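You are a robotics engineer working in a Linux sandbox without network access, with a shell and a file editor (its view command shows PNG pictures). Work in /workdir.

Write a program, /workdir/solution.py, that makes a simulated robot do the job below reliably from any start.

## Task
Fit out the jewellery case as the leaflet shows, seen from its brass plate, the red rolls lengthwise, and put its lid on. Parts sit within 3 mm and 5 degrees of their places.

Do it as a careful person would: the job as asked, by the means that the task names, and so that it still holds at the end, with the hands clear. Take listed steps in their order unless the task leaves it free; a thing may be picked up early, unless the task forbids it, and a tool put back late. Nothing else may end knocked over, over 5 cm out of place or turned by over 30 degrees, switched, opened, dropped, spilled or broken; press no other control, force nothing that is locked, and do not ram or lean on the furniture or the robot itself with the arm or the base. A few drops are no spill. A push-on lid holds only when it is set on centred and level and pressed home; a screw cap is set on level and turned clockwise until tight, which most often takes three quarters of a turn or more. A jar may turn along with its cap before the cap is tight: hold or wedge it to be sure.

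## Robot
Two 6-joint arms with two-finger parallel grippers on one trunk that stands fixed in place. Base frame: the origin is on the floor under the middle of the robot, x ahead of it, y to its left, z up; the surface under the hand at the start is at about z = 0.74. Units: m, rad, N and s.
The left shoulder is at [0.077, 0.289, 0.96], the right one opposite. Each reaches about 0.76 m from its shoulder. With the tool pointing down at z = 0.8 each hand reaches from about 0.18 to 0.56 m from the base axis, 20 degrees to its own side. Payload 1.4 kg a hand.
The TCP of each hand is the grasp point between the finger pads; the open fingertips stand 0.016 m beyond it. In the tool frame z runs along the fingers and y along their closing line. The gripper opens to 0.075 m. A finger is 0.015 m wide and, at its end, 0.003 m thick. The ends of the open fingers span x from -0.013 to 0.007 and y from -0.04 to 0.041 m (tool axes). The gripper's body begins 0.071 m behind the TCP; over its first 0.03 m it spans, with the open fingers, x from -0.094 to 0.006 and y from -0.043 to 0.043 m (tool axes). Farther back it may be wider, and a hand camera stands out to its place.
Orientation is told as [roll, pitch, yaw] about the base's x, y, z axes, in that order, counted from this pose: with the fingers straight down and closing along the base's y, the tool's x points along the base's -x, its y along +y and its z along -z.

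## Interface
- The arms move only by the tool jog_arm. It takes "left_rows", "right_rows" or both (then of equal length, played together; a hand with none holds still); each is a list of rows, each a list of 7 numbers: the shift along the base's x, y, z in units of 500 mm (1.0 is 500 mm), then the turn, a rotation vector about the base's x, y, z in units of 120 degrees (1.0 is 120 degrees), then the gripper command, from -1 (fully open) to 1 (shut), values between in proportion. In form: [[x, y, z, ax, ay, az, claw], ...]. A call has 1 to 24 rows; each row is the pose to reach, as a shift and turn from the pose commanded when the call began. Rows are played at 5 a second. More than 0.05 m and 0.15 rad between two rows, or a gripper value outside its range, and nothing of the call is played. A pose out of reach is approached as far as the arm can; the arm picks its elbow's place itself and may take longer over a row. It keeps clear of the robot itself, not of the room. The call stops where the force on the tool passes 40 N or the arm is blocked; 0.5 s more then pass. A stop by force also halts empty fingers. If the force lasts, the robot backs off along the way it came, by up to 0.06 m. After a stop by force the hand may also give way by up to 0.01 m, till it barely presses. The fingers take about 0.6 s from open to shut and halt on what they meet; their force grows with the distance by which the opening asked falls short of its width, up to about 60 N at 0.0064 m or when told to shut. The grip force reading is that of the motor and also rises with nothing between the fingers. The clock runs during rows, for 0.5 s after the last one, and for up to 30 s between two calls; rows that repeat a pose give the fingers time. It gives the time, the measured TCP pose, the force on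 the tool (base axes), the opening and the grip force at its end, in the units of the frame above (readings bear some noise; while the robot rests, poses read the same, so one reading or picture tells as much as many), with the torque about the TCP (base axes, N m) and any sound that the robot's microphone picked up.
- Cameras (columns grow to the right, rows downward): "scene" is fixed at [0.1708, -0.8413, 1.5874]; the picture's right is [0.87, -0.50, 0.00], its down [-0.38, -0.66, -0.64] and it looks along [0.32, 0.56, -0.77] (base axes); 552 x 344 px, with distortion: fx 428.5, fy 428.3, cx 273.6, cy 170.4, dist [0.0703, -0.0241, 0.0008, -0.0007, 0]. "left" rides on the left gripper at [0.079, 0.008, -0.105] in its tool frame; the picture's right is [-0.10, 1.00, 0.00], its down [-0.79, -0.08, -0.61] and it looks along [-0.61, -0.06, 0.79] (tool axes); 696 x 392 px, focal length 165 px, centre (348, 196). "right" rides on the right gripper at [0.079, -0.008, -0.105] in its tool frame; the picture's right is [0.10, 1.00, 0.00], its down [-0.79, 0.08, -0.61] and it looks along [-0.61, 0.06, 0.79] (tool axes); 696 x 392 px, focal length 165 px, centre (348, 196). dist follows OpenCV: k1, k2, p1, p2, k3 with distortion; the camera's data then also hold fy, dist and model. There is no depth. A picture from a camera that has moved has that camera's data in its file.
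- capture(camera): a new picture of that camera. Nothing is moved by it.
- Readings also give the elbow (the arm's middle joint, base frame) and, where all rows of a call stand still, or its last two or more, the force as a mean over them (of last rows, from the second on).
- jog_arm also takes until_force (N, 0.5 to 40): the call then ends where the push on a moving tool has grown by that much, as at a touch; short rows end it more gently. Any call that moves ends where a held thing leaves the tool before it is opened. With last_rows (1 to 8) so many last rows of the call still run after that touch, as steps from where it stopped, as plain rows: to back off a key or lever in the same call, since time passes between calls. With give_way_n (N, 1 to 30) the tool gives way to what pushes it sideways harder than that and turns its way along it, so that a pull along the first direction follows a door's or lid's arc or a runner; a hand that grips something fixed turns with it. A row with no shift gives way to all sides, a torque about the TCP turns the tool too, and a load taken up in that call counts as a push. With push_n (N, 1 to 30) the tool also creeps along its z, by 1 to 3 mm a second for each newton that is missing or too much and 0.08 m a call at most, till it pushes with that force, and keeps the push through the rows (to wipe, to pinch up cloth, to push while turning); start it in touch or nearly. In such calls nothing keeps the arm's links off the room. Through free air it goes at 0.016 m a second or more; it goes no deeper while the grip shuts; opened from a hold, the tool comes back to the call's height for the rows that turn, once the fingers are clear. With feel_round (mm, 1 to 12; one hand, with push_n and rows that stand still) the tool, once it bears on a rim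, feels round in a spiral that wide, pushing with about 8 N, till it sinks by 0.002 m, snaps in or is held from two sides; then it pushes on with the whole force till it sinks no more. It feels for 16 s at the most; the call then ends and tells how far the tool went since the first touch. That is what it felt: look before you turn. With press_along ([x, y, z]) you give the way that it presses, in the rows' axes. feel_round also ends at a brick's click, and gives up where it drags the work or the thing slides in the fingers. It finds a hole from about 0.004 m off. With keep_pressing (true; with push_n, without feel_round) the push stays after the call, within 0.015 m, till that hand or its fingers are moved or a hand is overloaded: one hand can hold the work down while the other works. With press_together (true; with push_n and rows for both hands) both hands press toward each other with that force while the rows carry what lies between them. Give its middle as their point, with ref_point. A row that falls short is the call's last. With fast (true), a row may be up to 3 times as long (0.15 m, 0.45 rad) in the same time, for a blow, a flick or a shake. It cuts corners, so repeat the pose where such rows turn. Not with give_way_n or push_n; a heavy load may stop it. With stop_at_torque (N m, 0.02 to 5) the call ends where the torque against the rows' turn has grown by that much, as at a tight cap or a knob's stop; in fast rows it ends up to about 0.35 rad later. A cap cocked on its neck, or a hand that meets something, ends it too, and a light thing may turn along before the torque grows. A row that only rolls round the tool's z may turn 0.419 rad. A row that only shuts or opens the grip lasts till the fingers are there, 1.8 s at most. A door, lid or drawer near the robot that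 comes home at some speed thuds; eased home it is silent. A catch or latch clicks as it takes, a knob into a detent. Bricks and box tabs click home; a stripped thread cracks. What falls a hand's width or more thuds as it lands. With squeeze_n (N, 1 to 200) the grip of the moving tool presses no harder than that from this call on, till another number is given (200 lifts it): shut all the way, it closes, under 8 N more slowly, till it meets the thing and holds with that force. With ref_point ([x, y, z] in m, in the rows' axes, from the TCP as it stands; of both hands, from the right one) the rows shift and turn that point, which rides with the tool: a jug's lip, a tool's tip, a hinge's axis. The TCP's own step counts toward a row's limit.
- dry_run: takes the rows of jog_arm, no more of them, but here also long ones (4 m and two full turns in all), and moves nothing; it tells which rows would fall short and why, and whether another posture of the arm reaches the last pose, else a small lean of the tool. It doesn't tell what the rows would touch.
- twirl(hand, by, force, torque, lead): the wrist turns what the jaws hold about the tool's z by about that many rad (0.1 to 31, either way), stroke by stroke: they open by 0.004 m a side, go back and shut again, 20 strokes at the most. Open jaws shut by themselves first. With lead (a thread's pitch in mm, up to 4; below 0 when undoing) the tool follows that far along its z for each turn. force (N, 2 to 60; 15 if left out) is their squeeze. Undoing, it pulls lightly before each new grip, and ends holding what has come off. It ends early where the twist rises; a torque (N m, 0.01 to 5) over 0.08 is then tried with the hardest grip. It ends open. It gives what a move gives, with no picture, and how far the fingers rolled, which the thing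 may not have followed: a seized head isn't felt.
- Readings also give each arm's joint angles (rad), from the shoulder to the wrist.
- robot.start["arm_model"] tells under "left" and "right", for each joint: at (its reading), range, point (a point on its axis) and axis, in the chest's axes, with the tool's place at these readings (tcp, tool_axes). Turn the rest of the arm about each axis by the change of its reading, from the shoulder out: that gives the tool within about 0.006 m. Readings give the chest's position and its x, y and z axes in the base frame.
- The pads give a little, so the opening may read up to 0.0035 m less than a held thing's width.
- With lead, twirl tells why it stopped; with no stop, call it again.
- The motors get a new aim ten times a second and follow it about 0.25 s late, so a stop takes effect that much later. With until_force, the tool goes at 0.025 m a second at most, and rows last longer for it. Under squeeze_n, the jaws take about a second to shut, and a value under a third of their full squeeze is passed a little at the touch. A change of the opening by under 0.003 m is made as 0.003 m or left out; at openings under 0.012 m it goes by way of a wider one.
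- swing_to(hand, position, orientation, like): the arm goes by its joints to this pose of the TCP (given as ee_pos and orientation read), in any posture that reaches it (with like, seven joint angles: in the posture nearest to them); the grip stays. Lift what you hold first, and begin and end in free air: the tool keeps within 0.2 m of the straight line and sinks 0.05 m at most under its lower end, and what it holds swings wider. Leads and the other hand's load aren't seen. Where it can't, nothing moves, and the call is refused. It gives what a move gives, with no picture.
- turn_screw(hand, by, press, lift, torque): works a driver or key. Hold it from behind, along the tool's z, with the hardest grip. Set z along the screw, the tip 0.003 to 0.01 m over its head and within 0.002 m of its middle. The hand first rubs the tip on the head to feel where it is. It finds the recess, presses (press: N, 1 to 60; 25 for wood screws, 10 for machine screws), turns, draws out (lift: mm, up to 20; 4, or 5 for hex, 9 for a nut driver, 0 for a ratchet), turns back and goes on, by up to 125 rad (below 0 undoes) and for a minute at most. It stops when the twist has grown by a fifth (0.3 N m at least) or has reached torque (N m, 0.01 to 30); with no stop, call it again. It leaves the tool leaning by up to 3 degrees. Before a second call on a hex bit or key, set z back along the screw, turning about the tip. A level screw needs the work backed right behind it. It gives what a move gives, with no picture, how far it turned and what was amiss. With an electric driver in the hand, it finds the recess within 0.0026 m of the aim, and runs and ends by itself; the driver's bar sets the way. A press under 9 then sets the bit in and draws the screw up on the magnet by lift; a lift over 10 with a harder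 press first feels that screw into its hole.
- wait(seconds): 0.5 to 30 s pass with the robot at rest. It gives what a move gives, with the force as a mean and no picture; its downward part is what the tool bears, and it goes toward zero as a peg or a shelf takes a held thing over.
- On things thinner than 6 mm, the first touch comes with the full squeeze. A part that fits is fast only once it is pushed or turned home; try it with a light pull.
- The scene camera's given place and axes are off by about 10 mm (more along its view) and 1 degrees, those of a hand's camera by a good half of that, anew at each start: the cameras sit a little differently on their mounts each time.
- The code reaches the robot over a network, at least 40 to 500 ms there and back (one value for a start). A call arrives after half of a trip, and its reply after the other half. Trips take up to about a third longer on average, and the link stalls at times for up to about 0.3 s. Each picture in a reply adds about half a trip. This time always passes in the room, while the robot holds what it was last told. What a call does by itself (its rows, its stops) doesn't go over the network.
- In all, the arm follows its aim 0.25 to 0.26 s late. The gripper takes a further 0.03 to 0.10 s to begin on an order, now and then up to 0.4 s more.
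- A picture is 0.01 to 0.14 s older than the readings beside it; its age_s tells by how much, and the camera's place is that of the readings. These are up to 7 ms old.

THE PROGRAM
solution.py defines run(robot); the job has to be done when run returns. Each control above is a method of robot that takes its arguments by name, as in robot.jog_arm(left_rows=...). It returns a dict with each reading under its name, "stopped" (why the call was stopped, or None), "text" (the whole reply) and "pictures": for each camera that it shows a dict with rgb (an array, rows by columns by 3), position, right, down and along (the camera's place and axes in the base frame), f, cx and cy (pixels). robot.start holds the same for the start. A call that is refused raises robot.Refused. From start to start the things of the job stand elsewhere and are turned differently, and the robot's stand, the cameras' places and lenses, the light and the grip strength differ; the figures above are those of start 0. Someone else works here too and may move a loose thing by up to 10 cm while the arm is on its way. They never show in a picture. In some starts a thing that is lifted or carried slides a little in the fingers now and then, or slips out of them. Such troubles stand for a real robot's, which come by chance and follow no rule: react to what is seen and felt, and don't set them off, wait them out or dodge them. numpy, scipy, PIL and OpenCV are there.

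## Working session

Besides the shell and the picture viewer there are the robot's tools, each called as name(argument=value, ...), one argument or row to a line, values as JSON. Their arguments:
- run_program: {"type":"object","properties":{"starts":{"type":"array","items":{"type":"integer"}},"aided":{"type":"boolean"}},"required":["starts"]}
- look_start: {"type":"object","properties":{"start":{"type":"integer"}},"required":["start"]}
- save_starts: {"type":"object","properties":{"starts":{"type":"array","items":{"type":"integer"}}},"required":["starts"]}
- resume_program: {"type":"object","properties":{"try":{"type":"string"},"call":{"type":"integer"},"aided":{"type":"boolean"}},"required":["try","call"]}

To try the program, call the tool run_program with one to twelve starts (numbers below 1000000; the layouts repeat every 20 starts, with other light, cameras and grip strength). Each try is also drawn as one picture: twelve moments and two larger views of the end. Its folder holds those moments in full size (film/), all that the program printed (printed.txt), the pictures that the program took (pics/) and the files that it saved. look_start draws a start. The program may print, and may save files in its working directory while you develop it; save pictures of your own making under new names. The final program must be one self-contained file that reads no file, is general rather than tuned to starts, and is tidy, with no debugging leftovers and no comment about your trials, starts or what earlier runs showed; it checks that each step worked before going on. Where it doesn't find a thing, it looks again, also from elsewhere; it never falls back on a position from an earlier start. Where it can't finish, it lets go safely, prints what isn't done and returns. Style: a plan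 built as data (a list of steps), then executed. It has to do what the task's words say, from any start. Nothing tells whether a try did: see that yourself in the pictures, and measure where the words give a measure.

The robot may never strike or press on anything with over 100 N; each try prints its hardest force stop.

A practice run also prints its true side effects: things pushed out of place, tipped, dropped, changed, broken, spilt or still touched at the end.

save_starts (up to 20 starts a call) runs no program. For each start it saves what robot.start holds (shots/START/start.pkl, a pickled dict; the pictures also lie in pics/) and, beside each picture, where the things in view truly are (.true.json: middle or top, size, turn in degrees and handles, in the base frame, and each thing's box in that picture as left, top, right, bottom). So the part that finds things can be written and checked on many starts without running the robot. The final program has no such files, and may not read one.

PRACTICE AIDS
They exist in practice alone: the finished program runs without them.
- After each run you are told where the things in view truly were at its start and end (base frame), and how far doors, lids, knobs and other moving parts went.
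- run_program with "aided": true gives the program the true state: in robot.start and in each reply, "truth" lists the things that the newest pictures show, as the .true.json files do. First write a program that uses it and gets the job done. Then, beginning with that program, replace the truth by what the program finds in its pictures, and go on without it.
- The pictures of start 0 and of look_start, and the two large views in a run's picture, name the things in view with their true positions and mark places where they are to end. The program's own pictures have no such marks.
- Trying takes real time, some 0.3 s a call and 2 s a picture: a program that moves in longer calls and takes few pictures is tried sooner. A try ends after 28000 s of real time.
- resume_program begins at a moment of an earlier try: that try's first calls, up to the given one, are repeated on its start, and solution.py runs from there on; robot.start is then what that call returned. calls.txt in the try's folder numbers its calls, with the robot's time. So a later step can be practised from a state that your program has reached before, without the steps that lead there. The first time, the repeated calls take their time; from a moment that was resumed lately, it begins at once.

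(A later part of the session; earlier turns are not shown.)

```bash
cd /workdir; cat src/g_job.py
```

```text
# ---------------------------------------------------------------- taking and carrying a part

FIRM = np.array([1 * MM, 0.6 * MM, 1 * MM, 0.012, 0.015, 0.012])    # doubts about a held part, with y across the
SLID = np.array([5 * MM, 0.6 * MM, 5 * MM, 0.012, 0.1, 0.012])      # fingers and z up, and about one that has slid
CARRY = 70 * MM                                                     # a carried part's underside over the table
FORK = 7.5 * MM                                                     # fingers this far apart only guide a divider


class Carrying:
    """A part, the arm that works on it, and the tool's pose on the part while it is held."""

    def __init__(self, bench, part):
        self.bench, self.part, self.arm, self.grasp = bench, part, bench.right, None

    @property
    def shape(self):
        return self.part.shape

    @property
    def how(self):
        return HANDLING[self.part.shape]

    def held_pose(self):
        return self.arm.pose @ inverse(self.grasp)

    def is_held(self):
        return self.arm.claw == 1 and -3.6 < self.arm.opening / MM - self.how.width < 4

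    def take(self, transfer):
        arm, goal = self.arm, self.part.pose @ transfer.approach
        arm.claw = claw_for(self.how.open_to * MM)
        above = raised(goal, 24 * MM)
        arm.move(above, pace=0.012)
        arm.shake_to(arm.solve(above))
        arm.move(raised(goal, 0.6 * max((above - arm.pose)[2, 3], 0)), pace=0.008)
        for _ in range(2):
            if not -3 * MM < (arm.pose - goal)[2, 3] < 4 * MM:
                arm.lower(arm.pose[:3, 3], (arm.pose - goal)[2, 3])
            if gap(arm.pose, goal) > 2 * MM:
                arm.follow([arm.small_move(transfer.approach, self.part.pose, lift=False)])
        arm.grip(0, self.how.squeeze, self.how.weight)
        if not self.is_held():
            raise Trouble(f"the fingers shut to {arm.opening / MM:.0f} mm on the {self.shape.name}")
        self.grasp = transfer.grasp @ inverse(nudge(twist_of(inverse(arm.pose) @ goal) * (1, 0, 1, 0, 1, 0)))
        lift = raised(arm.pose, 20 * MM), raised(goal, 55 * MM)
        arm.move(*(pose for pose in lift if arm.margin(pose) > 0), pace=0.012)
        self.check_hold()

    def check_hold(self, view=None):
        """Make sure that the part is held, and see how it sits in the fingers; a divider shows only its edge."""
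        guess = self.held_pose()
        self.part.put(guess)
        if not self.is_held():
            raise Trouble(f"the {self.shape.name} has slipped out of the fingers")
        if self.shape.colour == "beech":
            return
        view = view or self.arm.look()
        across = view.tool[:3, 1]
        along = unit(np.cross(across, guess[:3, 2]))
        pinch = frame(apply(view.tool, (0, 0, 9 * MM)), np.array([along, across, np.cross(along, across)]).T)
        firm, slid = (view.fit(self.shape, guess, spread, about=pinch) for spread in (FIRM, SLID))
        fit = slid if slid.share > firm.share + 0.07 else firm
        if fit.share > 0.5:
            self.part.put(fit.pose)
            self.grasp = nudge(twist_of(inverse(fit.pose) @ view.tool))

    def carry(self, pose):
        tool = pose @ self.grasp
        self.bench.go(self.arm, tool, TABLE_Z + CARRY + (tool - pose)[2, 3])

    def let_go(self, opening):
        self.arm.relax()
        self.arm.grip(opening)
        self.grasp = None
        self.arm.rise(60 * MM)

    def set_down(self, spot):
        arm = self.arm
        self.carry(raised(spot, 40 * MM))
        self.check_hold()
        standing = arm.solve(spot @ self.grasp)
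        arm.move(arm.forward(arm.small_move(self.grasp, raised(spot, 12 * MM), standing)), pace=0.008)
        arm.shake_to(arm.small_move(self.grasp, spot))
        arm.lower(self.held_pose()[:3, 3], (self.held_pose() - spot)[2, 3] + 2 * MM)
        self.part.put(upright(*self.held_pose()[:2, 3], TABLE_Z, yaw_of(self.held_pose())))
        if self.shape in DIVIDERS:
            arm.grip(FORK)
        self.let_go(max(self.how.open_to * MM, 45 * MM))

    def put_aside(self):
        """Stand the held part on the handiest free spot of the table."""
        here, others = self.held_pose(), [thing for thing in self.bench.things if thing is not self.part]
        spots = [(cost + strain(self.arm, spot @ self.grasp) + 4 * gap(spot, here), spot)
                 for cost, free in free_spots(self.shape, others, self.bench.area) for spot in alike(self.shape, free)]
        spots = [(cost + crowding(self.arm, spot @ self.grasp, self.how.open_to * MM, others), spot)
                 for cost, spot in sorted(spots, key=lambda entry: entry[0])[:60] if cost < math.inf]
        if not spots:
            raise Trouble(f"there is no room to put the {self.shape.name} down")
        self.set_down(min(spots, key=lambda entry: entry[0])[1])

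    def hand_over(self, transfer):
        """Give a divider that is held by its edges to the other hand, which takes it by its faces."""
        bench, giver, back = self.bench, self.arm, frame((0, 0, -0.08))
        taker = next(arm for arm in bench.arms if arm is not giver)
        self.carry(transfer.spot)
        self.check_hold()
        goal = self.held_pose() @ FALLEN @ transfer.second_grasp
        taker.claw = claw_for(60 * MM)
        bench.parked.discard(taker)
        taker.travel(goal @ back, 0, math.inf)
        taker.move(goal, pace=0.012)
        taker.grip(0, HANDLING[LONG].squeeze)
        if not 2 * MM < taker.opening < 9 * MM:
            taker.grip(OPEN)
            taker.move(goal @ back)
            raise Trouble("the other hand has missed the divider")
        self.part.shape = next(shape for shape in DIVIDERS if LYING[shape] is self.shape)
        self.arm, self.grasp = taker, transfer.second_grasp
        giver.grip(60 * MM)
        giver.move(giver.pose @ back, pace=0.012)


# ---------------------------------------------------------------- fitting a part

PUSH = 1.0    # N that hold a pad or the lid snug against its leading corner's stop


class Fitting(Carrying):
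    """The work on one part, from wherever it lies to its seat. Heights are in mm over the seat."""

    def __init__(self, bench, part, seat):
        super().__init__(bench, part)
        self.case, self.seat, self.rim = bench.case, seat, (RIM - seat[2, 3]) / MM
        self.corner, self.transfer, self.failed = np.ones(2), None, []

    def plan(self):
        bench = self.bench
        if self.shape in LYING.values():
            self.transfer = plan_handover(bench.arms, self.part, bench.things, self.failed)
        else:
            self.transfer = plan_transfer(bench.arms, self.part, self.seat, self.case, bench.things, bench.area, self.failed)
        if self.transfer is None:
            raise Trouble(f"no hand can bring the {self.shape.name} to its place")
        self.arm = self.transfer.arm

    def approach(self):
        """Hover over the part and look at it, anew if it has been moved meanwhile."""
        for _ in range(4):
            self.plan()
            expected = self.part.pose
            self.arm.claw = claw_for(OPEN)
            self.bench.go(self.arm, raised(expected @ self.transfer.approach, 55 * MM))
            if not self.bench.locate(self.arm.look(), self.part):
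                self.bench.find_again(self.part)
            elif gap(expected, self.part.pose) < 15 * MM and abs(yaw_of(inverse(expected) @ self.part.pose)) < 0.15:
                return
        raise Trouble(f"the {self.shape.name} does not stay where it was seen")

    @property
    def place(self):
        return self.case.pose @ self.seat

    def offset(self):
        """The held part's pose in its seat's frame."""
        return inverse(self.place) @ self.held_pose()

    def ends(self):
        """The leading and the trailing corner of the part's underside."""
        reach = np.append(self.corner * self.shape.size[:2] / 2, 0)
        return np.array([reach, -reach])

    def heights(self):
        return apply(self.offset(), self.ends())[:, 2] / MM

    def entering(self, height, aside=1.0, share=1.0):
        """The part's pose with its leading corner at that height."""
        shift = (*(self.corner * self.how.aside * aside * MM), 0)
        return self.place @ shifted(slanted(self.shape, self.corner, height * MM, share), shift)

    def look(self):
        view = self.arm.look()
        self.check_hold(view)
        return view

    def hover(self):
        """Bring the part over its seat, wherever the case stands now; where it hides the case, look past it."""
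        past = raised(frame(-0.055 * unit((self.grasp @ self.arm.mount)[:3, 3] * (1, 1, 0))), 0.035)
        for _ in range(4):
            above = self.entering(self.rim + 32)
            for pose in [above @ past] if self.shape is LID else [above, above @ past]:
                self.carry(pose)
                if self.bench.locate(self.look(), self.case):
                    break
            else:
                self.bench.find_again(self.case)
                self.carry(self.entering(self.rim + 32))
            if gap(above, self.entering(self.rim + 32)) < 10 * MM:
                return
        raise Trouble("the case does not stay where it was seen")

    def aim(self, goal, within):
        """Set the wrist so that the shoulder alone brings the part to the goal."""
        for _ in range(3):
            joints = self.arm.small_move(self.grasp, goal)
            landing = self.arm.forward(np.where(SHOULDER, joints, self.arm.joints)) @ inverse(self.grasp)
            swing = abs(wrap(yaw_of(goal) - yaw_of(landing))) * self.shape.size[0] / 2
            if math.hypot(gap(landing, goal), swing) < within * MM:
                return
            self.arm.shake_to(joints)

    def lower_to(self, height):
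        self.arm.lower(self.held_pose()[:3, 3], (self.heights()[0] - height) * MM)

    def line_up(self, aside):
        """Come close over the rim, in a posture from which the shoulder and the wrist alone lead into the seat."""
        arm, above = self.arm, self.entering(self.rim + 13, aside)
        inside = arm.solve(self.entering(self.rim - 10, aside) @ self.grasp)
        arm.move(arm.forward(arm.small_move(self.grasp, above, inside)), pace=0.008)
        self.aim(self.entering(self.rim, aside), 2.0)
        view = self.look()
        if self.shape is not LID:
            self.bench.locate(view, self.case)
        self.aim(self.entering(self.rim, aside), 0.9)

    def sway(self, start, end, width):
        """Go along the seat from one x to another, swinging to each side; all in mm, and by the wrist alone."""
        shares = np.arange(1, 22) / 21
        shifts = np.column_stack([start + shares * (end - start), width * np.sin(6 * math.pi * shares), 0 * shares])
        self.arm.follow([self.arm.small_move(self.grasp, self.place @ frame(shift * MM), lift=False) for shift in shifts])

    def drop_in(self):
        """Rest a divider on the rim and sway it between loose fingers, so that its weight takes it into the slots."""
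        arm = self.arm
        self.lower_to(self.rim)
        arm.grip(FORK)
        arm.follow(np.linspace(arm.joints, arm.small_move(self.grasp, self.entering(8)), 5)[1:])
        self.sway(0, 0, 5)
        return True

    def ease(self):
        """Push a hanging divider lightly along: off the wall under its high end, or back to its notch if it see-saws."""
        arm, hanging = self.arm, inverse(self.place) @ self.part.pose
        along, slope = hanging[0, 3] / MM, hanging[2, 0]
        way = -np.sign(along if abs(along) > 3.5 else -slope if self.shape is SHORT and abs(slope) > 0.115 else slope)
        low = self.entering(9) @ self.transfer.grasp
        arm.claw = claw_for(self.how.open_to * MM)
        arm.move(raised(low, 45 * MM), low, pace=0.012)
        arm.follow([arm.small_move(self.transfer.grasp, self.entering(9))])
        arm.grip(0, 2)
        self.grasp = self.transfer.grasp
        start = self.offset()[0, 3] / MM
        with contextlib.suppress(Trouble):    # it may sink home out of this light grip
            self.sway(start, start + way * (abs(along) + 7), 3)
        arm.grip(FORK)
        self.sway(start, start, 5)
        self.let_go(self.how.loosen_to * MM)

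    def tip_in(self):
        """Dip the leading corner in, push it snug, and level the part out on its way down."""
        arm, hook = self.arm, self.rim - 5.5
        home, safe = (-1, 5) if self.shape is LID else (8, 20)
        self.lower_to(hook - 1.5)
        if self.heights()[0] > hook + 3:
            return False
        push = np.tile(self.place[:3, :2] @ (-np.sign(self.how.aside) * self.corner * PUSH), (9, 1))
        snug = self.entering(self.heights()[0], 0)
        arm.press(np.where(WRIST, arm.small_move(self.grasp, snug), arm.joints), snug[:3, 3], push)
        for share in (0.6, 0.3, 0, 0):
            goal = self.entering(home + share * (hook - home), 0, share)
            arm.press(arm.stretch(arm.pose, goal @ self.grasp, 1)[-1], goal[:3, 3], push * min(0.4 + 2 * share, 1))
            if (self.held_pose() - goal)[2, 3] > 7 * MM or self.heights().max() < home + 2.5:
                break
        return self.heights().max() < safe

    def insert(self):
        self.seat = self.transfer.seat
        self.corner = leading_corner(self.shape, self.seat, self.transfer.grasp)
        for aside in (1.0, 1.5):
            self.hover()
            self.line_up(aside)
            if self.drop_in() if self.shape in DIVIDERS else self.tip_in():
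                self.part.put(self.place, self.case)
                return self.let_go(self.how.loosen_to * MM)
            self.arm.relax()
            self.arm.rise(35 * MM)
        raise Trouble(f"the {self.shape.name} did not go in")

    def is_home(self):
        """Look at the part, at a divider from beside it, and tell whether all its corners are down."""
        arm, thin = self.arm, self.shape in DIVIDERS
        if thin:
            arm.claw = claw_for(OPEN)
            arm.move(max((shifted(arm.pose, side * self.place[:3, 1]) for side in (-0.08, 0.08)), key=arm.margin))
        view = arm.look()
        if self.shape is not LID:
            self.bench.locate(view, self.case)
        shape, others, spread = aspects(self.shape)[-1], self.bench.screens(self.part), SLOTTED if thin else PERCHED
        fit = view.fit(shape, self.place, np.minimum(spread, KNOWN), others)
        if thin or not is_good(fit, 0.85):
            fits = [view.fit(shape, raised(self.place, height * MM), spread, others) for height in (0, 6, 14, 24)]
            fit = slide(view, shape, max(fits + [fit], key=weight_of), spread, others)
        base = corners((-0.5, -0.5, 0), (0.5, 0.5, 0)) * shape.size
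        highest = apply(inverse(self.place) @ fit.pose, base)[:, 2].max()
        if fit.share > 0.6 and highest < 6 * MM:
            self.part.put(self.place, self.case)
            return True
        if not is_good(fit):
            raise Trouble(f"the {shape.name} is not seen at its place")
        print(f"Not yet home: the {shape.name} stands {highest / MM:.0f} mm too high")
        self.part.put(fit.pose, self.case if thin else None)
        return False

    def comes_home(self):
        for _ in range(3 if self.shape in DIVIDERS else 0):
            if self.is_home():
                return True
            self.ease()
        return self.is_home()

    def recover(self):
        """After a trouble, get the part onto the table or find out where it is."""
        if self.grasp is not None and self.is_held():
            return self.put_aside()
        pose = self.part.pose if self.grasp is None else self.held_pose()
        if self.part.holder is not self.bench.rack or self.grasp is not None:
            self.part.put(upright(*pose[:2, 3], TABLE_Z, yaw_of(pose)))
        self.let_go(self.how.open_to * MM)
        self.arm.claw = claw_for(OPEN)
        self.bench.find_again(self.part)

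    def attempt(self):
        """Take the part and bring it to its seat, or a step nearer to that; tell whether it is home."""
        self.approach()
        was_stuck = self.part.holder is self.case
        self.take(self.transfer)
        if self.transfer.second_grasp is not None:
            self.hand_over(self.transfer)
            self.put_aside()
        elif self.transfer.spot is not None:
            self.set_down(self.transfer.spot)
        elif was_stuck:
            self.put_aside()
        else:
            self.insert()
            return self.comes_home()
        return False

    def run(self):
        troubled = False
        for _ in range(12):
            try:
                if troubled:
                    self.recover()
                troubled, self.transfer = False, None
                if self.attempt():
                    return
            except Trouble as trouble:
                print("Trying again:", trouble)
                self.failed += [self.transfer] if self.transfer and not troubled else []
                troubled = True
        with contextlib.suppress(Trouble):
            self.recover()
        raise Trouble(f"the {self.shape.name} could not be fitted")
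```

```bash
cd /workdir; cat src/a_geom.py src/b_shapes.py src/c_vision.py
```

```text
import contextlib
import itertools
import math
from dataclasses import dataclass, field, replace

import cv2
import numpy as np
from scipy import ndimage
from scipy.optimize import least_squares
from scipy.spatial.transform import Rotation

MM = 0.001
DEG = math.pi / 180
TABLE_Z = 0.74
UP = np.array([0.0, 0.0, 1.0])
TOOL_DOWN = np.diag([-1.0, 1.0, -1.0])


# ---------------------------------------------------------------- geometry

def rot(vector):
    return cv2.Rodrigues(np.asarray(vector, float))[0]


def rotvec(matrix):
    return Rotation.from_matrix(matrix).as_rotvec()


def frame(position=(0, 0, 0), matrix=None):
    pose = np.eye(4)
    pose[:3, 3] = position
    if matrix is not None:
        pose[:3, :3] = matrix
    return pose


def upright(x, y, z, yaw=0.0):
    return frame((x, y, z), rot((0, 0, yaw)))


def inverse(pose):
    return frame(-pose[:3, :3].T @ pose[:3, 3], pose[:3, :3].T)


def apply(pose, points):
    return np.asarray(points, float) @ pose[:3, :3].T + pose[:3, 3]


def nudge(twist):
    """The pose of a shift and a rotation vector, six numbers in all."""
    return frame(twist[:3], rot(twist[3:]))


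def twist_of(pose):
    return np.concatenate([pose[:3, 3], rotvec(pose[:3, :3])])


def shifted(pose, shift):
    return frame(pose[:3, 3] + shift, pose[:3, :3])


def raised(pose, height):
    return shifted(pose, UP * height)


def yaw_of(pose):
    return math.atan2(pose[1, 0], pose[0, 0])


def tilt_of(pose):
    return math.acos(np.clip(pose[2, 2], -1, 1))


def unit(vectors):
    return vectors / np.maximum(np.linalg.norm(vectors, axis=-1, keepdims=True), 1e-12)


def wrap(angle, period=2 * math.pi):
    return (angle + period / 2) % period - period / 2


class Kinematics:
    """Forward and closed-form inverse kinematics of one arm, from the robot's own arm model."""

    JOINTS = [0, 1, 3, 4, 5, 6]
    HOME = np.array([0, 0, 1, 1, 1, 0]) * math.pi / 2    # arm ahead, tool straight down

    def __init__(self, model, chest):
        self.zero = np.array(model["at"])[self.JOINTS]
        self.limits = np.array(model["range"])[self.JOINTS]
        self.points = np.array(model["point"])[self.JOINTS] + chest
        self.axes = unit(np.array(model["axis"])[self.JOINTS])
        self.tool = frame(np.array(model["tcp"]) + chest, rot(rotvec(np.array(model["tool_axes"]).T)))
        self.tool, self.axes, self.points = self.chain(self.HOME)
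        self.zero = self.HOME
        self.base = self.points[0]
        wrist = np.array([*self.points[5, :2], self.points[4, 2]])
        self.wrist_in_tool = apply(inverse(self.tool), wrist)
        self.links = [(b - a)[[0, 2]] for a, b in zip(self.points[1:4], [*self.points[2:4], wrist])]

    def chain(self, q):
        """The tool's pose, and each joint's axis and a point on it."""
        matrix, shift, axes, points = np.eye(3), np.zeros(3), [], []
        for axis, point, angle in zip(self.axes, self.points, q - self.zero):
            axes.append(matrix @ axis)
            points.append(matrix @ point + shift)
            matrix = matrix @ rot(axis * angle)
            shift = points[-1] - matrix @ point
        return frame(shift, matrix) @ self.tool, np.array(axes), np.array(points)

    def forward(self, q):
        return self.chain(q)[0]

    def jacobian(self, q):
        pose, axes, points = self.chain(q)
        return np.vstack([np.cross(axes, pose[:3, 3] - points).T, axes.T])

    def solve(self, pose):
        """Joint angles with the elbow up, or None where the pose is too far away."""
        wrist = apply(pose, self.wrist_in_tool) - self.base
        bearing = math.atan2(wrist[1], wrist[0])
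        local = rot((0, 0, -bearing)) @ pose[:3, :3] @ self.tool[:3, :3].T
        pitch = math.atan2(local[0, 2], local[2, 2])
        side = -math.asin(np.clip(local[1, 2], -1, 1))
        roll = math.atan2(local[1, 0], local[1, 1])
        upper, fore, hand = (math.hypot(*link) for link in self.links)
        shoulder = self.points[1] - self.base
        out = math.hypot(wrist[0], wrist[1]) - shoulder[0] + hand * math.sin(pitch)
        high = wrist[2] - shoulder[2] + hand * math.cos(pitch)
        cosine = (out ** 2 + high ** 2 - upper ** 2 - fore ** 2) / (2 * upper * fore)
        if abs(cosine) >= 1:
            return None
        bend = math.acos(cosine)
        lean = math.atan2(out, high) - math.atan2(fore * math.sin(bend), upper + fore * cosine)
        q2 = lean - math.atan2(*self.links[0])
        q3 = lean + bend - math.atan2(*self.links[1]) - q2
        return self.HOME + [bearing * np.sign(self.axes[0, 2]), q2, q3, pitch - q2 - q3,
                            side * np.sign(self.axes[4, 0]), roll * np.sign(self.axes[5, 2])]

    def margin(self, q):
        """How far, in rad, the joints are from their limits and the elbow from straight."""
        if q is None:
            return -1.0
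        bend = q[2] - self.HOME[2] + math.atan2(*self.links[1]) - math.atan2(*self.links[0])
        return min((q - self.limits[:, 0]).min(), (self.limits[:, 1] - q).min(), 0.5 * (bend - 0.22))


# ---------------------------------------------------------------- what the things look like

# hue (degrees), its half width and the least saturation, in the plane of log(R/G) and log(B/G)
HUES = {"red": (7, 17, 0.25), "green": (-150, 17, 0.2), "blue": (113, 18, 0.32),
        "walnut": (-31, 15, 0.14), "beech": (-60, 14, 0.1), "brass": (-70, 16, 0.3)}
# weights of R, G and B whose sum steps up where a thing of that colour begins
TINTS = {"red": (0.4, -1.0, 0.0), "green": (-1.0, 0.6, -0.2), "blue": (-0.55, -0.6, 0.55),
         "walnut": (1.5, -1.0, -0.5), "light": (0.45, 0.45, 0.1), "dark": (-0.45, -0.45, -0.1),
         "beech": (0.9, 0.3, -1.15), "lining": (0.0, 0.2, 0.8)}

RIM = 30.4 * MM           # top of the case's liner, and of the dividers in it
FLOOR = 6.3 * MM
LEDGE = 21.4 * MM         # top of the walnut wall, where the lid rests
PITCH = 29.64 * MM        # half the distance between two cells
LINER = np.array([86.6, 57.0]) * MM    # half the room inside the liner


@dataclass(eq=False)
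class Shape:
    """A rigid thing, about the middle of its underside, with x along its length."""

    name: str
    size: np.ndarray
    period: float                  # the least turn after which it looks the same
    colour: str
    paint: list                    # (colour, x, y, half length, half width) in mm, seen from above
    level: float                   # the height at which that pattern shows
    boxes: np.ndarray              # its solid parts, each by two corners
    edges: np.ndarray              # rows of point, direction, way inward and tint
    lumps: list = field(default_factory=list)    # convex clouds of points whose outline shows


def line(a, b, inward, tint, count, trim=1.5):
    """Rows for points along an edge from a to b, given in mm."""
    a, b = np.array(a, float), np.array(b, float)
    length = np.linalg.norm(b - a)
    along = np.linspace(trim, length - trim, count) if count > 1 else np.array([length / 2])
    points = (a + np.outer(along / length, b - a)) * MM
    return np.hstack([points, np.tile([*(b - a) / length, *inward, *TINTS[tint]], (count, 1))])


def face(x0, x1, y0, y1, z, tint, counts, sides="snwe", inward=1):
    """The chosen edges of a level rectangle; inward is -1 for a hole."""
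    ends = {"s": ((x0, y0, z), (x1, y0, z), (0, inward, 0), tint, counts[0]),
            "n": ((x0, y1, z), (x1, y1, z), (0, -inward, 0), tint, counts[0]),
            "w": ((x0, y0, z), (x0, y1, z), (inward, 0, 0), tint, counts[1]),
            "e": ((x1, y0, z), (x1, y1, z), (-inward, 0, 0), tint, counts[1])}
    return np.vstack([line(*ends[side]) for side in sides])


def corners(low, high):
    return np.array(list(itertools.product(*zip(low, high))), float)


def rounded_box(low, high, radius):
    """Points on the corners of a box with rounded edges, given in mm."""
    octant = unit(np.array([(i, j, 4.0 - i - j) for i in range(5) for j in range(5 - i)]))
    centres = corners(np.add(low, radius), np.subtract(high, radius))
    signs = corners((-1, -1, -1), (1, 1, 1))
    return np.vstack([centre + radius * sign * octant for centre, sign in zip(centres, signs)]) * MM


def case_shape():
    rim, floor, ledge, pitch, (inner_x, inner_y) = RIM / MM, FLOOR / MM, LEDGE / MM, PITCH / MM, LINER / MM
    outer_x, outer_y, liner, slot = 99.0, 69.3, 3.6, 3.2
    edges = [face(-outer_x, outer_x, -outer_y, outer_y, ledge, "walnut", (25, 18)),
             face(-outer_x, outer_x, -outer_y, outer_y, 0, "dark", (12, 8)),
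             face(-inner_x, inner_x, -inner_y, inner_y, floor, "lining", (20, 14))]
    boxes = []
    for side in (-1, 1):
        y0, y1 = sorted((side * inner_y, side * (inner_y + liner)))
        for x0, x1, sides in ((-inner_x, -pitch - slot, "sne"), (slot - pitch, pitch - slot, "snwe"),
                              (pitch + slot, inner_x, "snw")):
            edges.append(face(x0, x1, y0, y1, rim, "light", (10, 2), sides))
            boxes.append(((x0, y0, 0), (x1, y1, rim)))
        x0, x1 = sorted((side * inner_x, side * (inner_x + liner)))
        for y0, y1, sides in ((-inner_y, -slot, "nwe"), (slot, inner_y, "swe")):
            edges.append(face(x0, x1, y0, y1, rim, "light", (2, 10), sides))
            boxes.append(((x0, y0, 0), (x1, y1, rim)))
        y0, y1 = sorted((side * (inner_y + liner), side * outer_y))
        x0, x1 = sorted((side * (inner_x + liner), side * outer_x))
        boxes += [((-outer_x, y0, 0), (outer_x, y1, ledge)), ((x0, -outer_y, 0), (x1, outer_y, ledge))]
    paint = [("walnut", 0, 0, 102, 72), ("beech", 0, 0, 90, 60)]
    return Shape("case", np.array([198, 138.6, rim]) * MM, math.pi, "walnut", paint, 20 * MM,
                 np.array(boxes) * MM, np.vstack(edges))


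def lid_shape():
    outer_y, top, window_x, window_y, bar = 69.5, 23.0, 83.5, 54.1, 8.8
    edges = [face(-99, 99, -outer_y, outer_y, top, "walnut", (30, 20)),
             face(-99, 99, -outer_y, outer_y, 0, "dark", (14, 10)),
             face(-window_x, window_x, bar, window_y, top, "walnut", (20, 7), inward=-1),
             face(-window_x, window_x, -window_y, -bar, top, "walnut", (20, 7), inward=-1)]
    boxes = [((-99, -outer_y, 0), (99, -window_y, top)), ((-99, window_y, 0), (99, outer_y, top)),
             ((-99, -outer_y, 0), (-window_x, outer_y, top)), ((window_x, -outer_y, 0), (99, outer_y, top)),
             ((-99, -bar, 15), (99, bar, top)), ((-11, -11, top), (11, 11, 49))]
    paint = [("walnut", 0, 0, 102, 72), (None, 0, 0, 80, 50), ("walnut", 0, 0, 90, 9)]
    return Shape("lid", np.array([198, 138.6, 48]) * MM, math.pi, "walnut", paint, 18 * MM,
                 np.array(boxes) * MM, np.vstack(edges))


def divider_shape(name, length, notches, from_above):
    cuts = [-length / 2, *(x + side * 3.2 for x in notches for side in (-1, 1)), length / 2]
    spans = list(zip(cuts[::2], cuts[1::2]))
    edges = [face(x0, x1, -2.5, 2.5, 24, "light", (int((x1 - x0) / 4), 4))
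             for x0, x1 in (spans if from_above else [(cuts[0], cuts[-1])])]
    spine = 0 if from_above else 12
    lumps = [corners((x0, -2.5, z0), (x1, 2.5, z1)) * MM
             for x0, x1, z0, z1 in [(*span, 0, 24) for span in spans] + [(cuts[1], cuts[-2], spine, spine + 12)]]
    box = np.array([(-length / 2, -2.5, 0), (length / 2, 2.5, 24)]) * MM
    return Shape(name, np.array([length, 5, 24]) * MM, math.pi, "beech", [("beech", 0, 0, length / 2, 7)],
                 12 * MM, box[None], np.vstack(edges), lumps)


def lying_shape(divider):
    """A divider that has fallen over, with its top toward +y."""
    return Shape("lying " + divider.name, divider.size[[0, 2, 1]], 2 * math.pi, "beech",
                 [("beech", 0, 0, divider.size[0] / 2 / MM, 13)], 5 * MM, np.sort(apply(FALLEN, divider.boxes), 1),
                 divider.edges[:0], [apply(FALLEN, lump) for lump in divider.lumps])


def rack_shape(dividers):
    """The rack as it looks with these (shape, pose) of dividers in it."""
    edges = [np.hstack([shape.edges[:, :3] + pose[:3, 3], shape.edges[:, 3:]]) for shape, pose in dividers]
    paint = [("beech", 0, 0, 56, 50)]
    paint += [("beech", *pose[:2, 3] / MM, shape.size[0] / 2 / MM, 7) for shape, pose in dividers]
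    return Shape("rack", np.array([100, 104, 12]) * MM, 2 * math.pi, "beech", paint, 17 * MM,
                 np.array([((-50, -52, 0), (50, 52, 8))]) * MM, np.vstack(edges))


def aspects(shape):
    """The ways in which a shape may show: a divider by its colour against the table, by its light top against wood."""
    if shape in DIVIDERS:
        return [replace(shape, edges=shape.edges[abs(shape.edges[:, 4]) > 0.5]), replace(shape, lumps=[])]
    return [shape, replace(shape, colour="light")] if shape in LYING.values() else [shape]


def pad_shape(name, colour, period, lumps):
    return Shape(name, np.array([53, 53, 34]) * MM, period, colour, [(colour, 0, 0, 29, 29)], 19 * MM,
                 np.array([((-26.5, -26.5, 0), (26.5, 26.5, 34))]) * MM, np.zeros((0, 12)),
                 [rounded_box(*lump) for lump in lumps])


def fingers_shape():
    """The outline of the open fingers in the tool's frame, as their own camera sees it."""
    edges = []
    for side in (-1, 1):
        tip, knee, root = (6.7, side * 40.0, 16), (7.1, side * 44.3, -10.6), (7.2, side * 56.5, -40)
        front, back, heel = (6.7, side * 37.5, 16), (-5.7, side * 37.5, 16), (-31.8, side * 37.5, -20)
        edges += [line(tip, knee, (0, -side, 0), "dark", 12, 3), line(knee, root, (0, -side, 0), "dark", 16, 3),
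                  line(back, heel, (0, side, 0), "dark", 20, 3), line(front, back, (0, side, 0), "dark", 4, 3),
                  line(front, tip, (0, 0, -1), "dark", 3, 1)]
    return Shape("fingers", np.zeros(3), 2 * math.pi, "dark", [], 0.0, np.zeros((0, 2, 3)), np.vstack(edges))


FINGERS = fingers_shape()
CASE = case_shape()
LID = lid_shape()
LONG = divider_shape("long divider", 179, (-PITCH / MM, PITCH / MM), True)
SHORT = divider_shape("short divider", 120, (0,), False)
DIVIDERS = (LONG, SHORT)
FALLEN = frame((0, -12 * MM, 2.5 * MM), rot((-90 * DEG, 0, 0)))    # a divider's pose in its lying shape's frame
LYING = {shape: lying_shape(shape) for shape in DIVIDERS}
RACKED = [(shape, upright(0, y * MM, 5 * MM)) for shape, y in ((SHORT, -40), (SHORT, 0), (LONG, 40))]
RACK = rack_shape(RACKED)
GREEN = pad_shape("green cushion", "green", math.pi / 2, [((-26.5, -26.5, 0), (26.5, 26.5, 34), 5.4)])
BLUE = pad_shape("blue pad", "blue", math.pi / 2, [((-26.5, -26.5, 0), (26.5, 26.5, 34), 1.7)])
RED = pad_shape("red pad", "red", math.pi, [((-26.5, -26.5, 0), (26.5, 26.5, 26), 1.1)]
                + [((-26.5, y - 8.5, 14), (26.5, y + 8.5, 34.2), 5.5) for y in (-17.9, 0, 17.9)])
PADS = (RED, GREEN, BLUE)


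# ---------------------------------------------------------------- seeing

SAMPLES = np.random.default_rng(0).normal(size=(1500, 6))
SAMPLES[0] = 0


def sample(image, pixels, how=cv2.INTER_CUBIC):
    pixels = pixels.astype(np.float32)
    return cv2.remap(image, pixels[..., 0], pixels[..., 1], how, borderMode=cv2.BORDER_REPLICATE)


def hidden(eye, points, boxes, margin):
    """Which of the points have one of the boxes, grown by the margin, between them and the eye."""
    way = eye - points
    way = np.where(abs(way) < 1e-9, 1e-9, way)[:, None]
    low = (boxes[None, :, 0] - margin - points[:, None]) / way
    high = (boxes[None, :, 1] + margin - points[:, None]) / way
    enter, leave = np.minimum(low, high).max(2), np.maximum(low, high).min(2)
    return ((enter < leave) & (leave > 0) & (enter < 1)).any(1)


@dataclass
class Sighting:
    pose: np.ndarray
    share: float     # of the edge points in sight, those that the picture bears out
    count: int       # their number
    certainty: np.ndarray = None    # the inverse of the pose's covariance, from the picture alone


class View:
    """One picture of a hand's camera, with the camera's pose and what the hand covers."""

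    def __init__(self, image, focal, centre):
        self.image, self.focal, self.centre = image, focal, np.array(centre)
        self.camera, self.tool, self.joints, self.opening = np.eye(4), np.eye(4), None, None
        self.covered = np.zeros(image.shape[:2], np.uint8)
        logs = np.log(cv2.GaussianBlur(image, (0, 0), 0.8) + 8)
        red, blue = logs[..., 0] - logs[..., 1], logs[..., 2] - logs[..., 1]
        self.hue, self.saturation = np.degrees(np.arctan2(blue, red)), np.hypot(red, blue)

    def project(self, points):
        return points[..., :2] / np.maximum(points[..., 2:], 0.005) * self.focal + self.centre

    def pixels(self, points):
        return self.project(apply(inverse(self.camera), points))

    def cover(self, points):
        hull = cv2.convexHull(np.round(self.pixels(points)).astype(np.int32))
        cv2.fillConvexPoly(self.covered, hull, 1)
        cv2.polylines(self.covered, [hull], True, 1, 6)

    def shows(self, pixels):
        size = np.array(self.covered.shape[::-1])
        index = np.clip(np.round(pixels), 0, size - 1).astype(int)
        return ((pixels > 3) & (pixels < size - 4)).all(-1) & (self.covered[index[..., 1], index[..., 0]] == 0)

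    def colour(self, name):
        """For each pixel, from 0 to 1, how well it has that colour."""
        hue, width, least = HUES[name]
        return (np.clip((width - abs(wrap(self.hue - hue, 360))) / 8 + 0.5, 0, 1)
                * np.clip((self.saturation / least - 1) / 0.6 + 0.5, 0, 1)).astype(np.float32)

    def outline(self, shape, local):
        """Edge rows along the outline of the shape's lumps, at a pose in the camera's frame."""
        rings = []
        for lump in shape.lumps:
            pixels = self.project(apply(local, lump))
            order = cv2.convexHull(pixels.astype(np.float32), returnPoints=False)[:, 0]
            order = np.append(order, order[0])
            rings.append((lump[order], pixels[order]))
        rows = [np.zeros((0, 12))]
        for ring, pixels in rings:
            run = np.append(0, np.cumsum(np.linalg.norm(np.diff(pixels, axis=0), axis=1)))
            at = np.interp(np.linspace(0, run[-1], 90, endpoint=False), run, np.arange(len(run)))
            index = np.minimum(at.astype(int), len(ring) - 2)
            step = ring[index + 1] - ring[index]
            points = ring[index] + (at - index)[:, None] * step
            spots = self.project(apply(local, points))
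            free = np.ones(len(points), bool)
            for _, other in rings:
                if other is not pixels:
                    normals = unit(np.diff(other, axis=0)) @ [[0, 1], [-1, 0]]
                    free &= ((spots[:, None] - other[:-1]) * normals).sum(2).min(1) < 0.02
            tint = np.tile(TINTS[shape.colour], (len(points), 1))
            rows.append(np.hstack([points, unit(step), unit(ring.mean(0) - points), tint])[free])
        return np.vstack(rows)

    def edges(self, shape, pose, others):
        """The shape's edges in sight: points in the camera's frame, pixels, inward normals, tints."""
        local = inverse(self.camera) @ pose
        rows = shape.edges[~hidden(inverse(local)[:3, 3], shape.edges[:, :3], shape.boxes, -0.2 * MM)]
        rows = np.vstack([rows, self.outline(shape, local)])
        for other_pose, boxes in others:
            into = inverse(other_pose)
            rows = rows[~hidden(apply(into, self.camera[:3, 3]), apply(into @ pose, rows[:, :3]), boxes, 0.4 * MM)]
        points = apply(local, rows[:, :3])
        keep = self.shows(self.project(points)) & (points[:, 2] > 0.02)
        rows, points = rows[keep], points[keep]
        pixels = self.project(points)
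        along, inward = (self.project(points + rows[:, k:k + 3] @ local[:3, :3].T * 1e-4) - pixels for k in (3, 6))
        normals = unit(along) @ [[0, 1], [-1, 0]]
        return points, pixels, normals * np.sign((normals * inward).sum(1))[:, None], rows[:, 9:]

    def slopes(self, pixels, normals, tints, reach):
        """How steeply each edge's tint rises, every half pixel along its normal."""
        steps = np.arange(-2 * reach - 1.5, 2 * reach + 2) / 2
        spots = pixels[:, None] + steps[:, None] * normals[:, None]
        aside = (normals @ [[0, 1], [-1, 0]])[:, None]
        values = (sum(sample(self.image, spots + k * aside) for k in (-1, 0, 1)) * tints[:, None]).sum(2) / 3
        return (values[:, 3:] - values[:, :-3]) / 1.5

    def leverage(self, points, normals, about):
        """Pixels along each normal for each shift and turn in the frame about."""
        local = inverse(self.camera) @ about
        slant = -(normals * points[:, :2]).sum(1, keepdims=True) / points[:, 2:]
        pull = np.hstack([normals, slant]) * self.focal / points[:, 2:]
        return np.hstack([pull @ local[:3, :3], np.cross(points - local[:3, 3], pull) @ local[:3, :3]])

    def fit(self, shape, guess, spread, others=(), about=None):
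        """Lay the shape's edges on the picture's; spread is the doubt about the guess, in the frame about."""
        about = guess if about is None else about
        rest, spread = inverse(about) @ guess, np.asarray(spread, float)
        twist, bloom, good = np.zeros(6), 0.0, np.zeros(0, bool)
        for scale in (1.0, 0.5, 0.25, 0.12, 0, 0, 0, 0):
            moved = about @ nudge(twist)
            points, pixels, normals, tints = self.edges(shape, moved @ rest, others)
            if len(points) < 8:
                return Sighting(guess, 0.0, 0)
            lever = self.leverage(points, normals, moved)
            if scale:
                twist = twist + self.vote(pixels, normals, tints, lever, twist / spread, spread, scale)
                continue
            offsets, found = self.nearest_steps(pixels, normals, tints)
            design = np.hstack([lever, np.ones((len(lever), 1))])
            stiff = np.append(0.5 / spread, 3.0) ** 2
            change = np.append(np.zeros(6), bloom)
            for width in (1.2, 0.7, 0.5):
                weights = found / (1 + ((design @ change - offsets) / width) ** 2)
                change = np.linalg.solve(design.T * weights @ design + np.diag(stiff),
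                                         design.T * weights @ offsets - stiff * np.append(twist, 0.1))
            good = found & (abs(design @ change - offsets) < 0.7)
            twist, bloom = twist + change[:6], change[6]
        pose = nudge(twist_of(about @ nudge(twist) @ rest))
        return Sighting(pose, float(good.mean()), int(good.sum()), lever[good].T @ lever[good])

    def vote(self, pixels, normals, tints, lever, so_far, spread, scale):
        """Of many trial moves, the one that brings most edges onto a rise of their tint."""
        shifts = (SAMPLES * spread * scale) @ lever.T
        typical = float(np.median(shifts.std(0)))
        if typical < 0.5:
            return np.zeros(6)
        reach = int(min(3 * typical + 3, 60))
        slopes = np.maximum(self.slopes(pixels, normals, tints, reach) - 1.5, 0)
        proof = ndimage.maximum_filter1d(slopes / (slopes + 8), 2 * int(typical / 4) + 1, axis=1)
        proof = ndimage.gaussian_filter1d(proof, 0.5 + typical / 4, axis=1)
        proof[:, [0, -1]] = 0
        index = np.clip(np.round(2 * (shifts + reach)).astype(int), 0, 4 * reach)
        scores = proof[np.arange(len(pixels)), index].mean(1) - 0.003 * ((so_far + SAMPLES * scale) ** 2).sum(1)
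        return SAMPLES[scores.argmax()] * spread * scale

    def nearest_steps(self, pixels, normals, tints, reach=3):
        """How far along its normal each edge really lies, and whether it shows at all."""
        slopes = self.slopes(pixels, normals, tints, reach)
        before, here, after = slopes[:, :-2], slopes[:, 1:-1], slopes[:, 2:]
        steps = np.arange(1 - 2 * reach, 2 * reach) / 2
        peaks = ((here >= before) & (here > after) & (here > 3)) * np.sqrt(abs(here)) * np.exp(-steps ** 2 / 8)
        pick = np.arange(len(pixels)), peaks.argmax(1)
        curve = np.minimum(before[pick] - 2 * here[pick] + after[pick], -1e-6)
        found = peaks[pick] > 0
        return np.where(found, steps[pick[1]] + 0.25 * (before[pick] - after[pick]) / curve, 0), found

    def candidates(self, shape, low, high, count):
        """The likeliest upright poses of the shape in a rectangle of the table, by its colours."""
        cell, reach = 4 * MM, np.hypot(*shape.size[:2]) / 2 + 0.03
        xs, ys = (np.arange(a - reach, b + reach, cell) for a, b in zip(low, high))
        ground = np.stack([*np.meshgrid(xs, ys, indexing="ij"), np.full((len(xs), len(ys)), TABLE_Z + shape.level)], -1)
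        pixels = self.pixels(ground)
        shown = self.shows(pixels)
        names = {patch[0] for patch in shape.paint} - {None}
        maps = {name: (sample(self.colour(name), pixels, cv2.INTER_LINEAR) - 0.3) * shown for name in names}
        ticks = np.arange(-int(reach / cell), int(reach / cell) + 1) * cell / MM
        grid = np.stack(np.meshgrid(ticks, ticks, indexing="ij"), -1)
        yaws = np.arange(0, shape.period - 0.01, 10 * DEG)
        scores = []
        for yaw in yaws:
            local = grid @ rot((0, 0, yaw))[:2, :2]
            marks = {name: np.zeros(grid.shape[:2], bool) for name in names}
            near = np.zeros(grid.shape[:2], bool)
            for colour, x, y, half_x, half_y in shape.paint:
                out = (abs(local - (x, y)) - (half_x, half_y)).max(-1)
                near |= out < 24
                for name in names:
                    marks[name][out < 0] = name == colour
            total = 0
            for name, mark in marks.items():
                around = near & ~ndimage.binary_dilation(mark, iterations=2)
                kernel = mark / mark.sum() - around / around.sum()
                total = total + cv2.filter2D(maps[name], -1, kernel.astype(np.float32), borderType=cv2.BORDER_CONSTANT)
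            scores.append(total / len(names))
        best, turn = np.max(scores, 0), np.argmax(scores, 0)
        best[((ground[..., :2] < low) | (ground[..., :2] > high)).any(-1)] = 0
        found = []
        while len(found) < count and best.max() > 0.25:
            spot = np.unravel_index(best.argmax(), best.shape)
            found.append((float(best[spot]), upright(*ground[spot][:2], TABLE_Z, yaws[turn[spot]])))
            best[np.linalg.norm(ground - ground[spot], axis=-1) < 0.055] = 0
        return found
```

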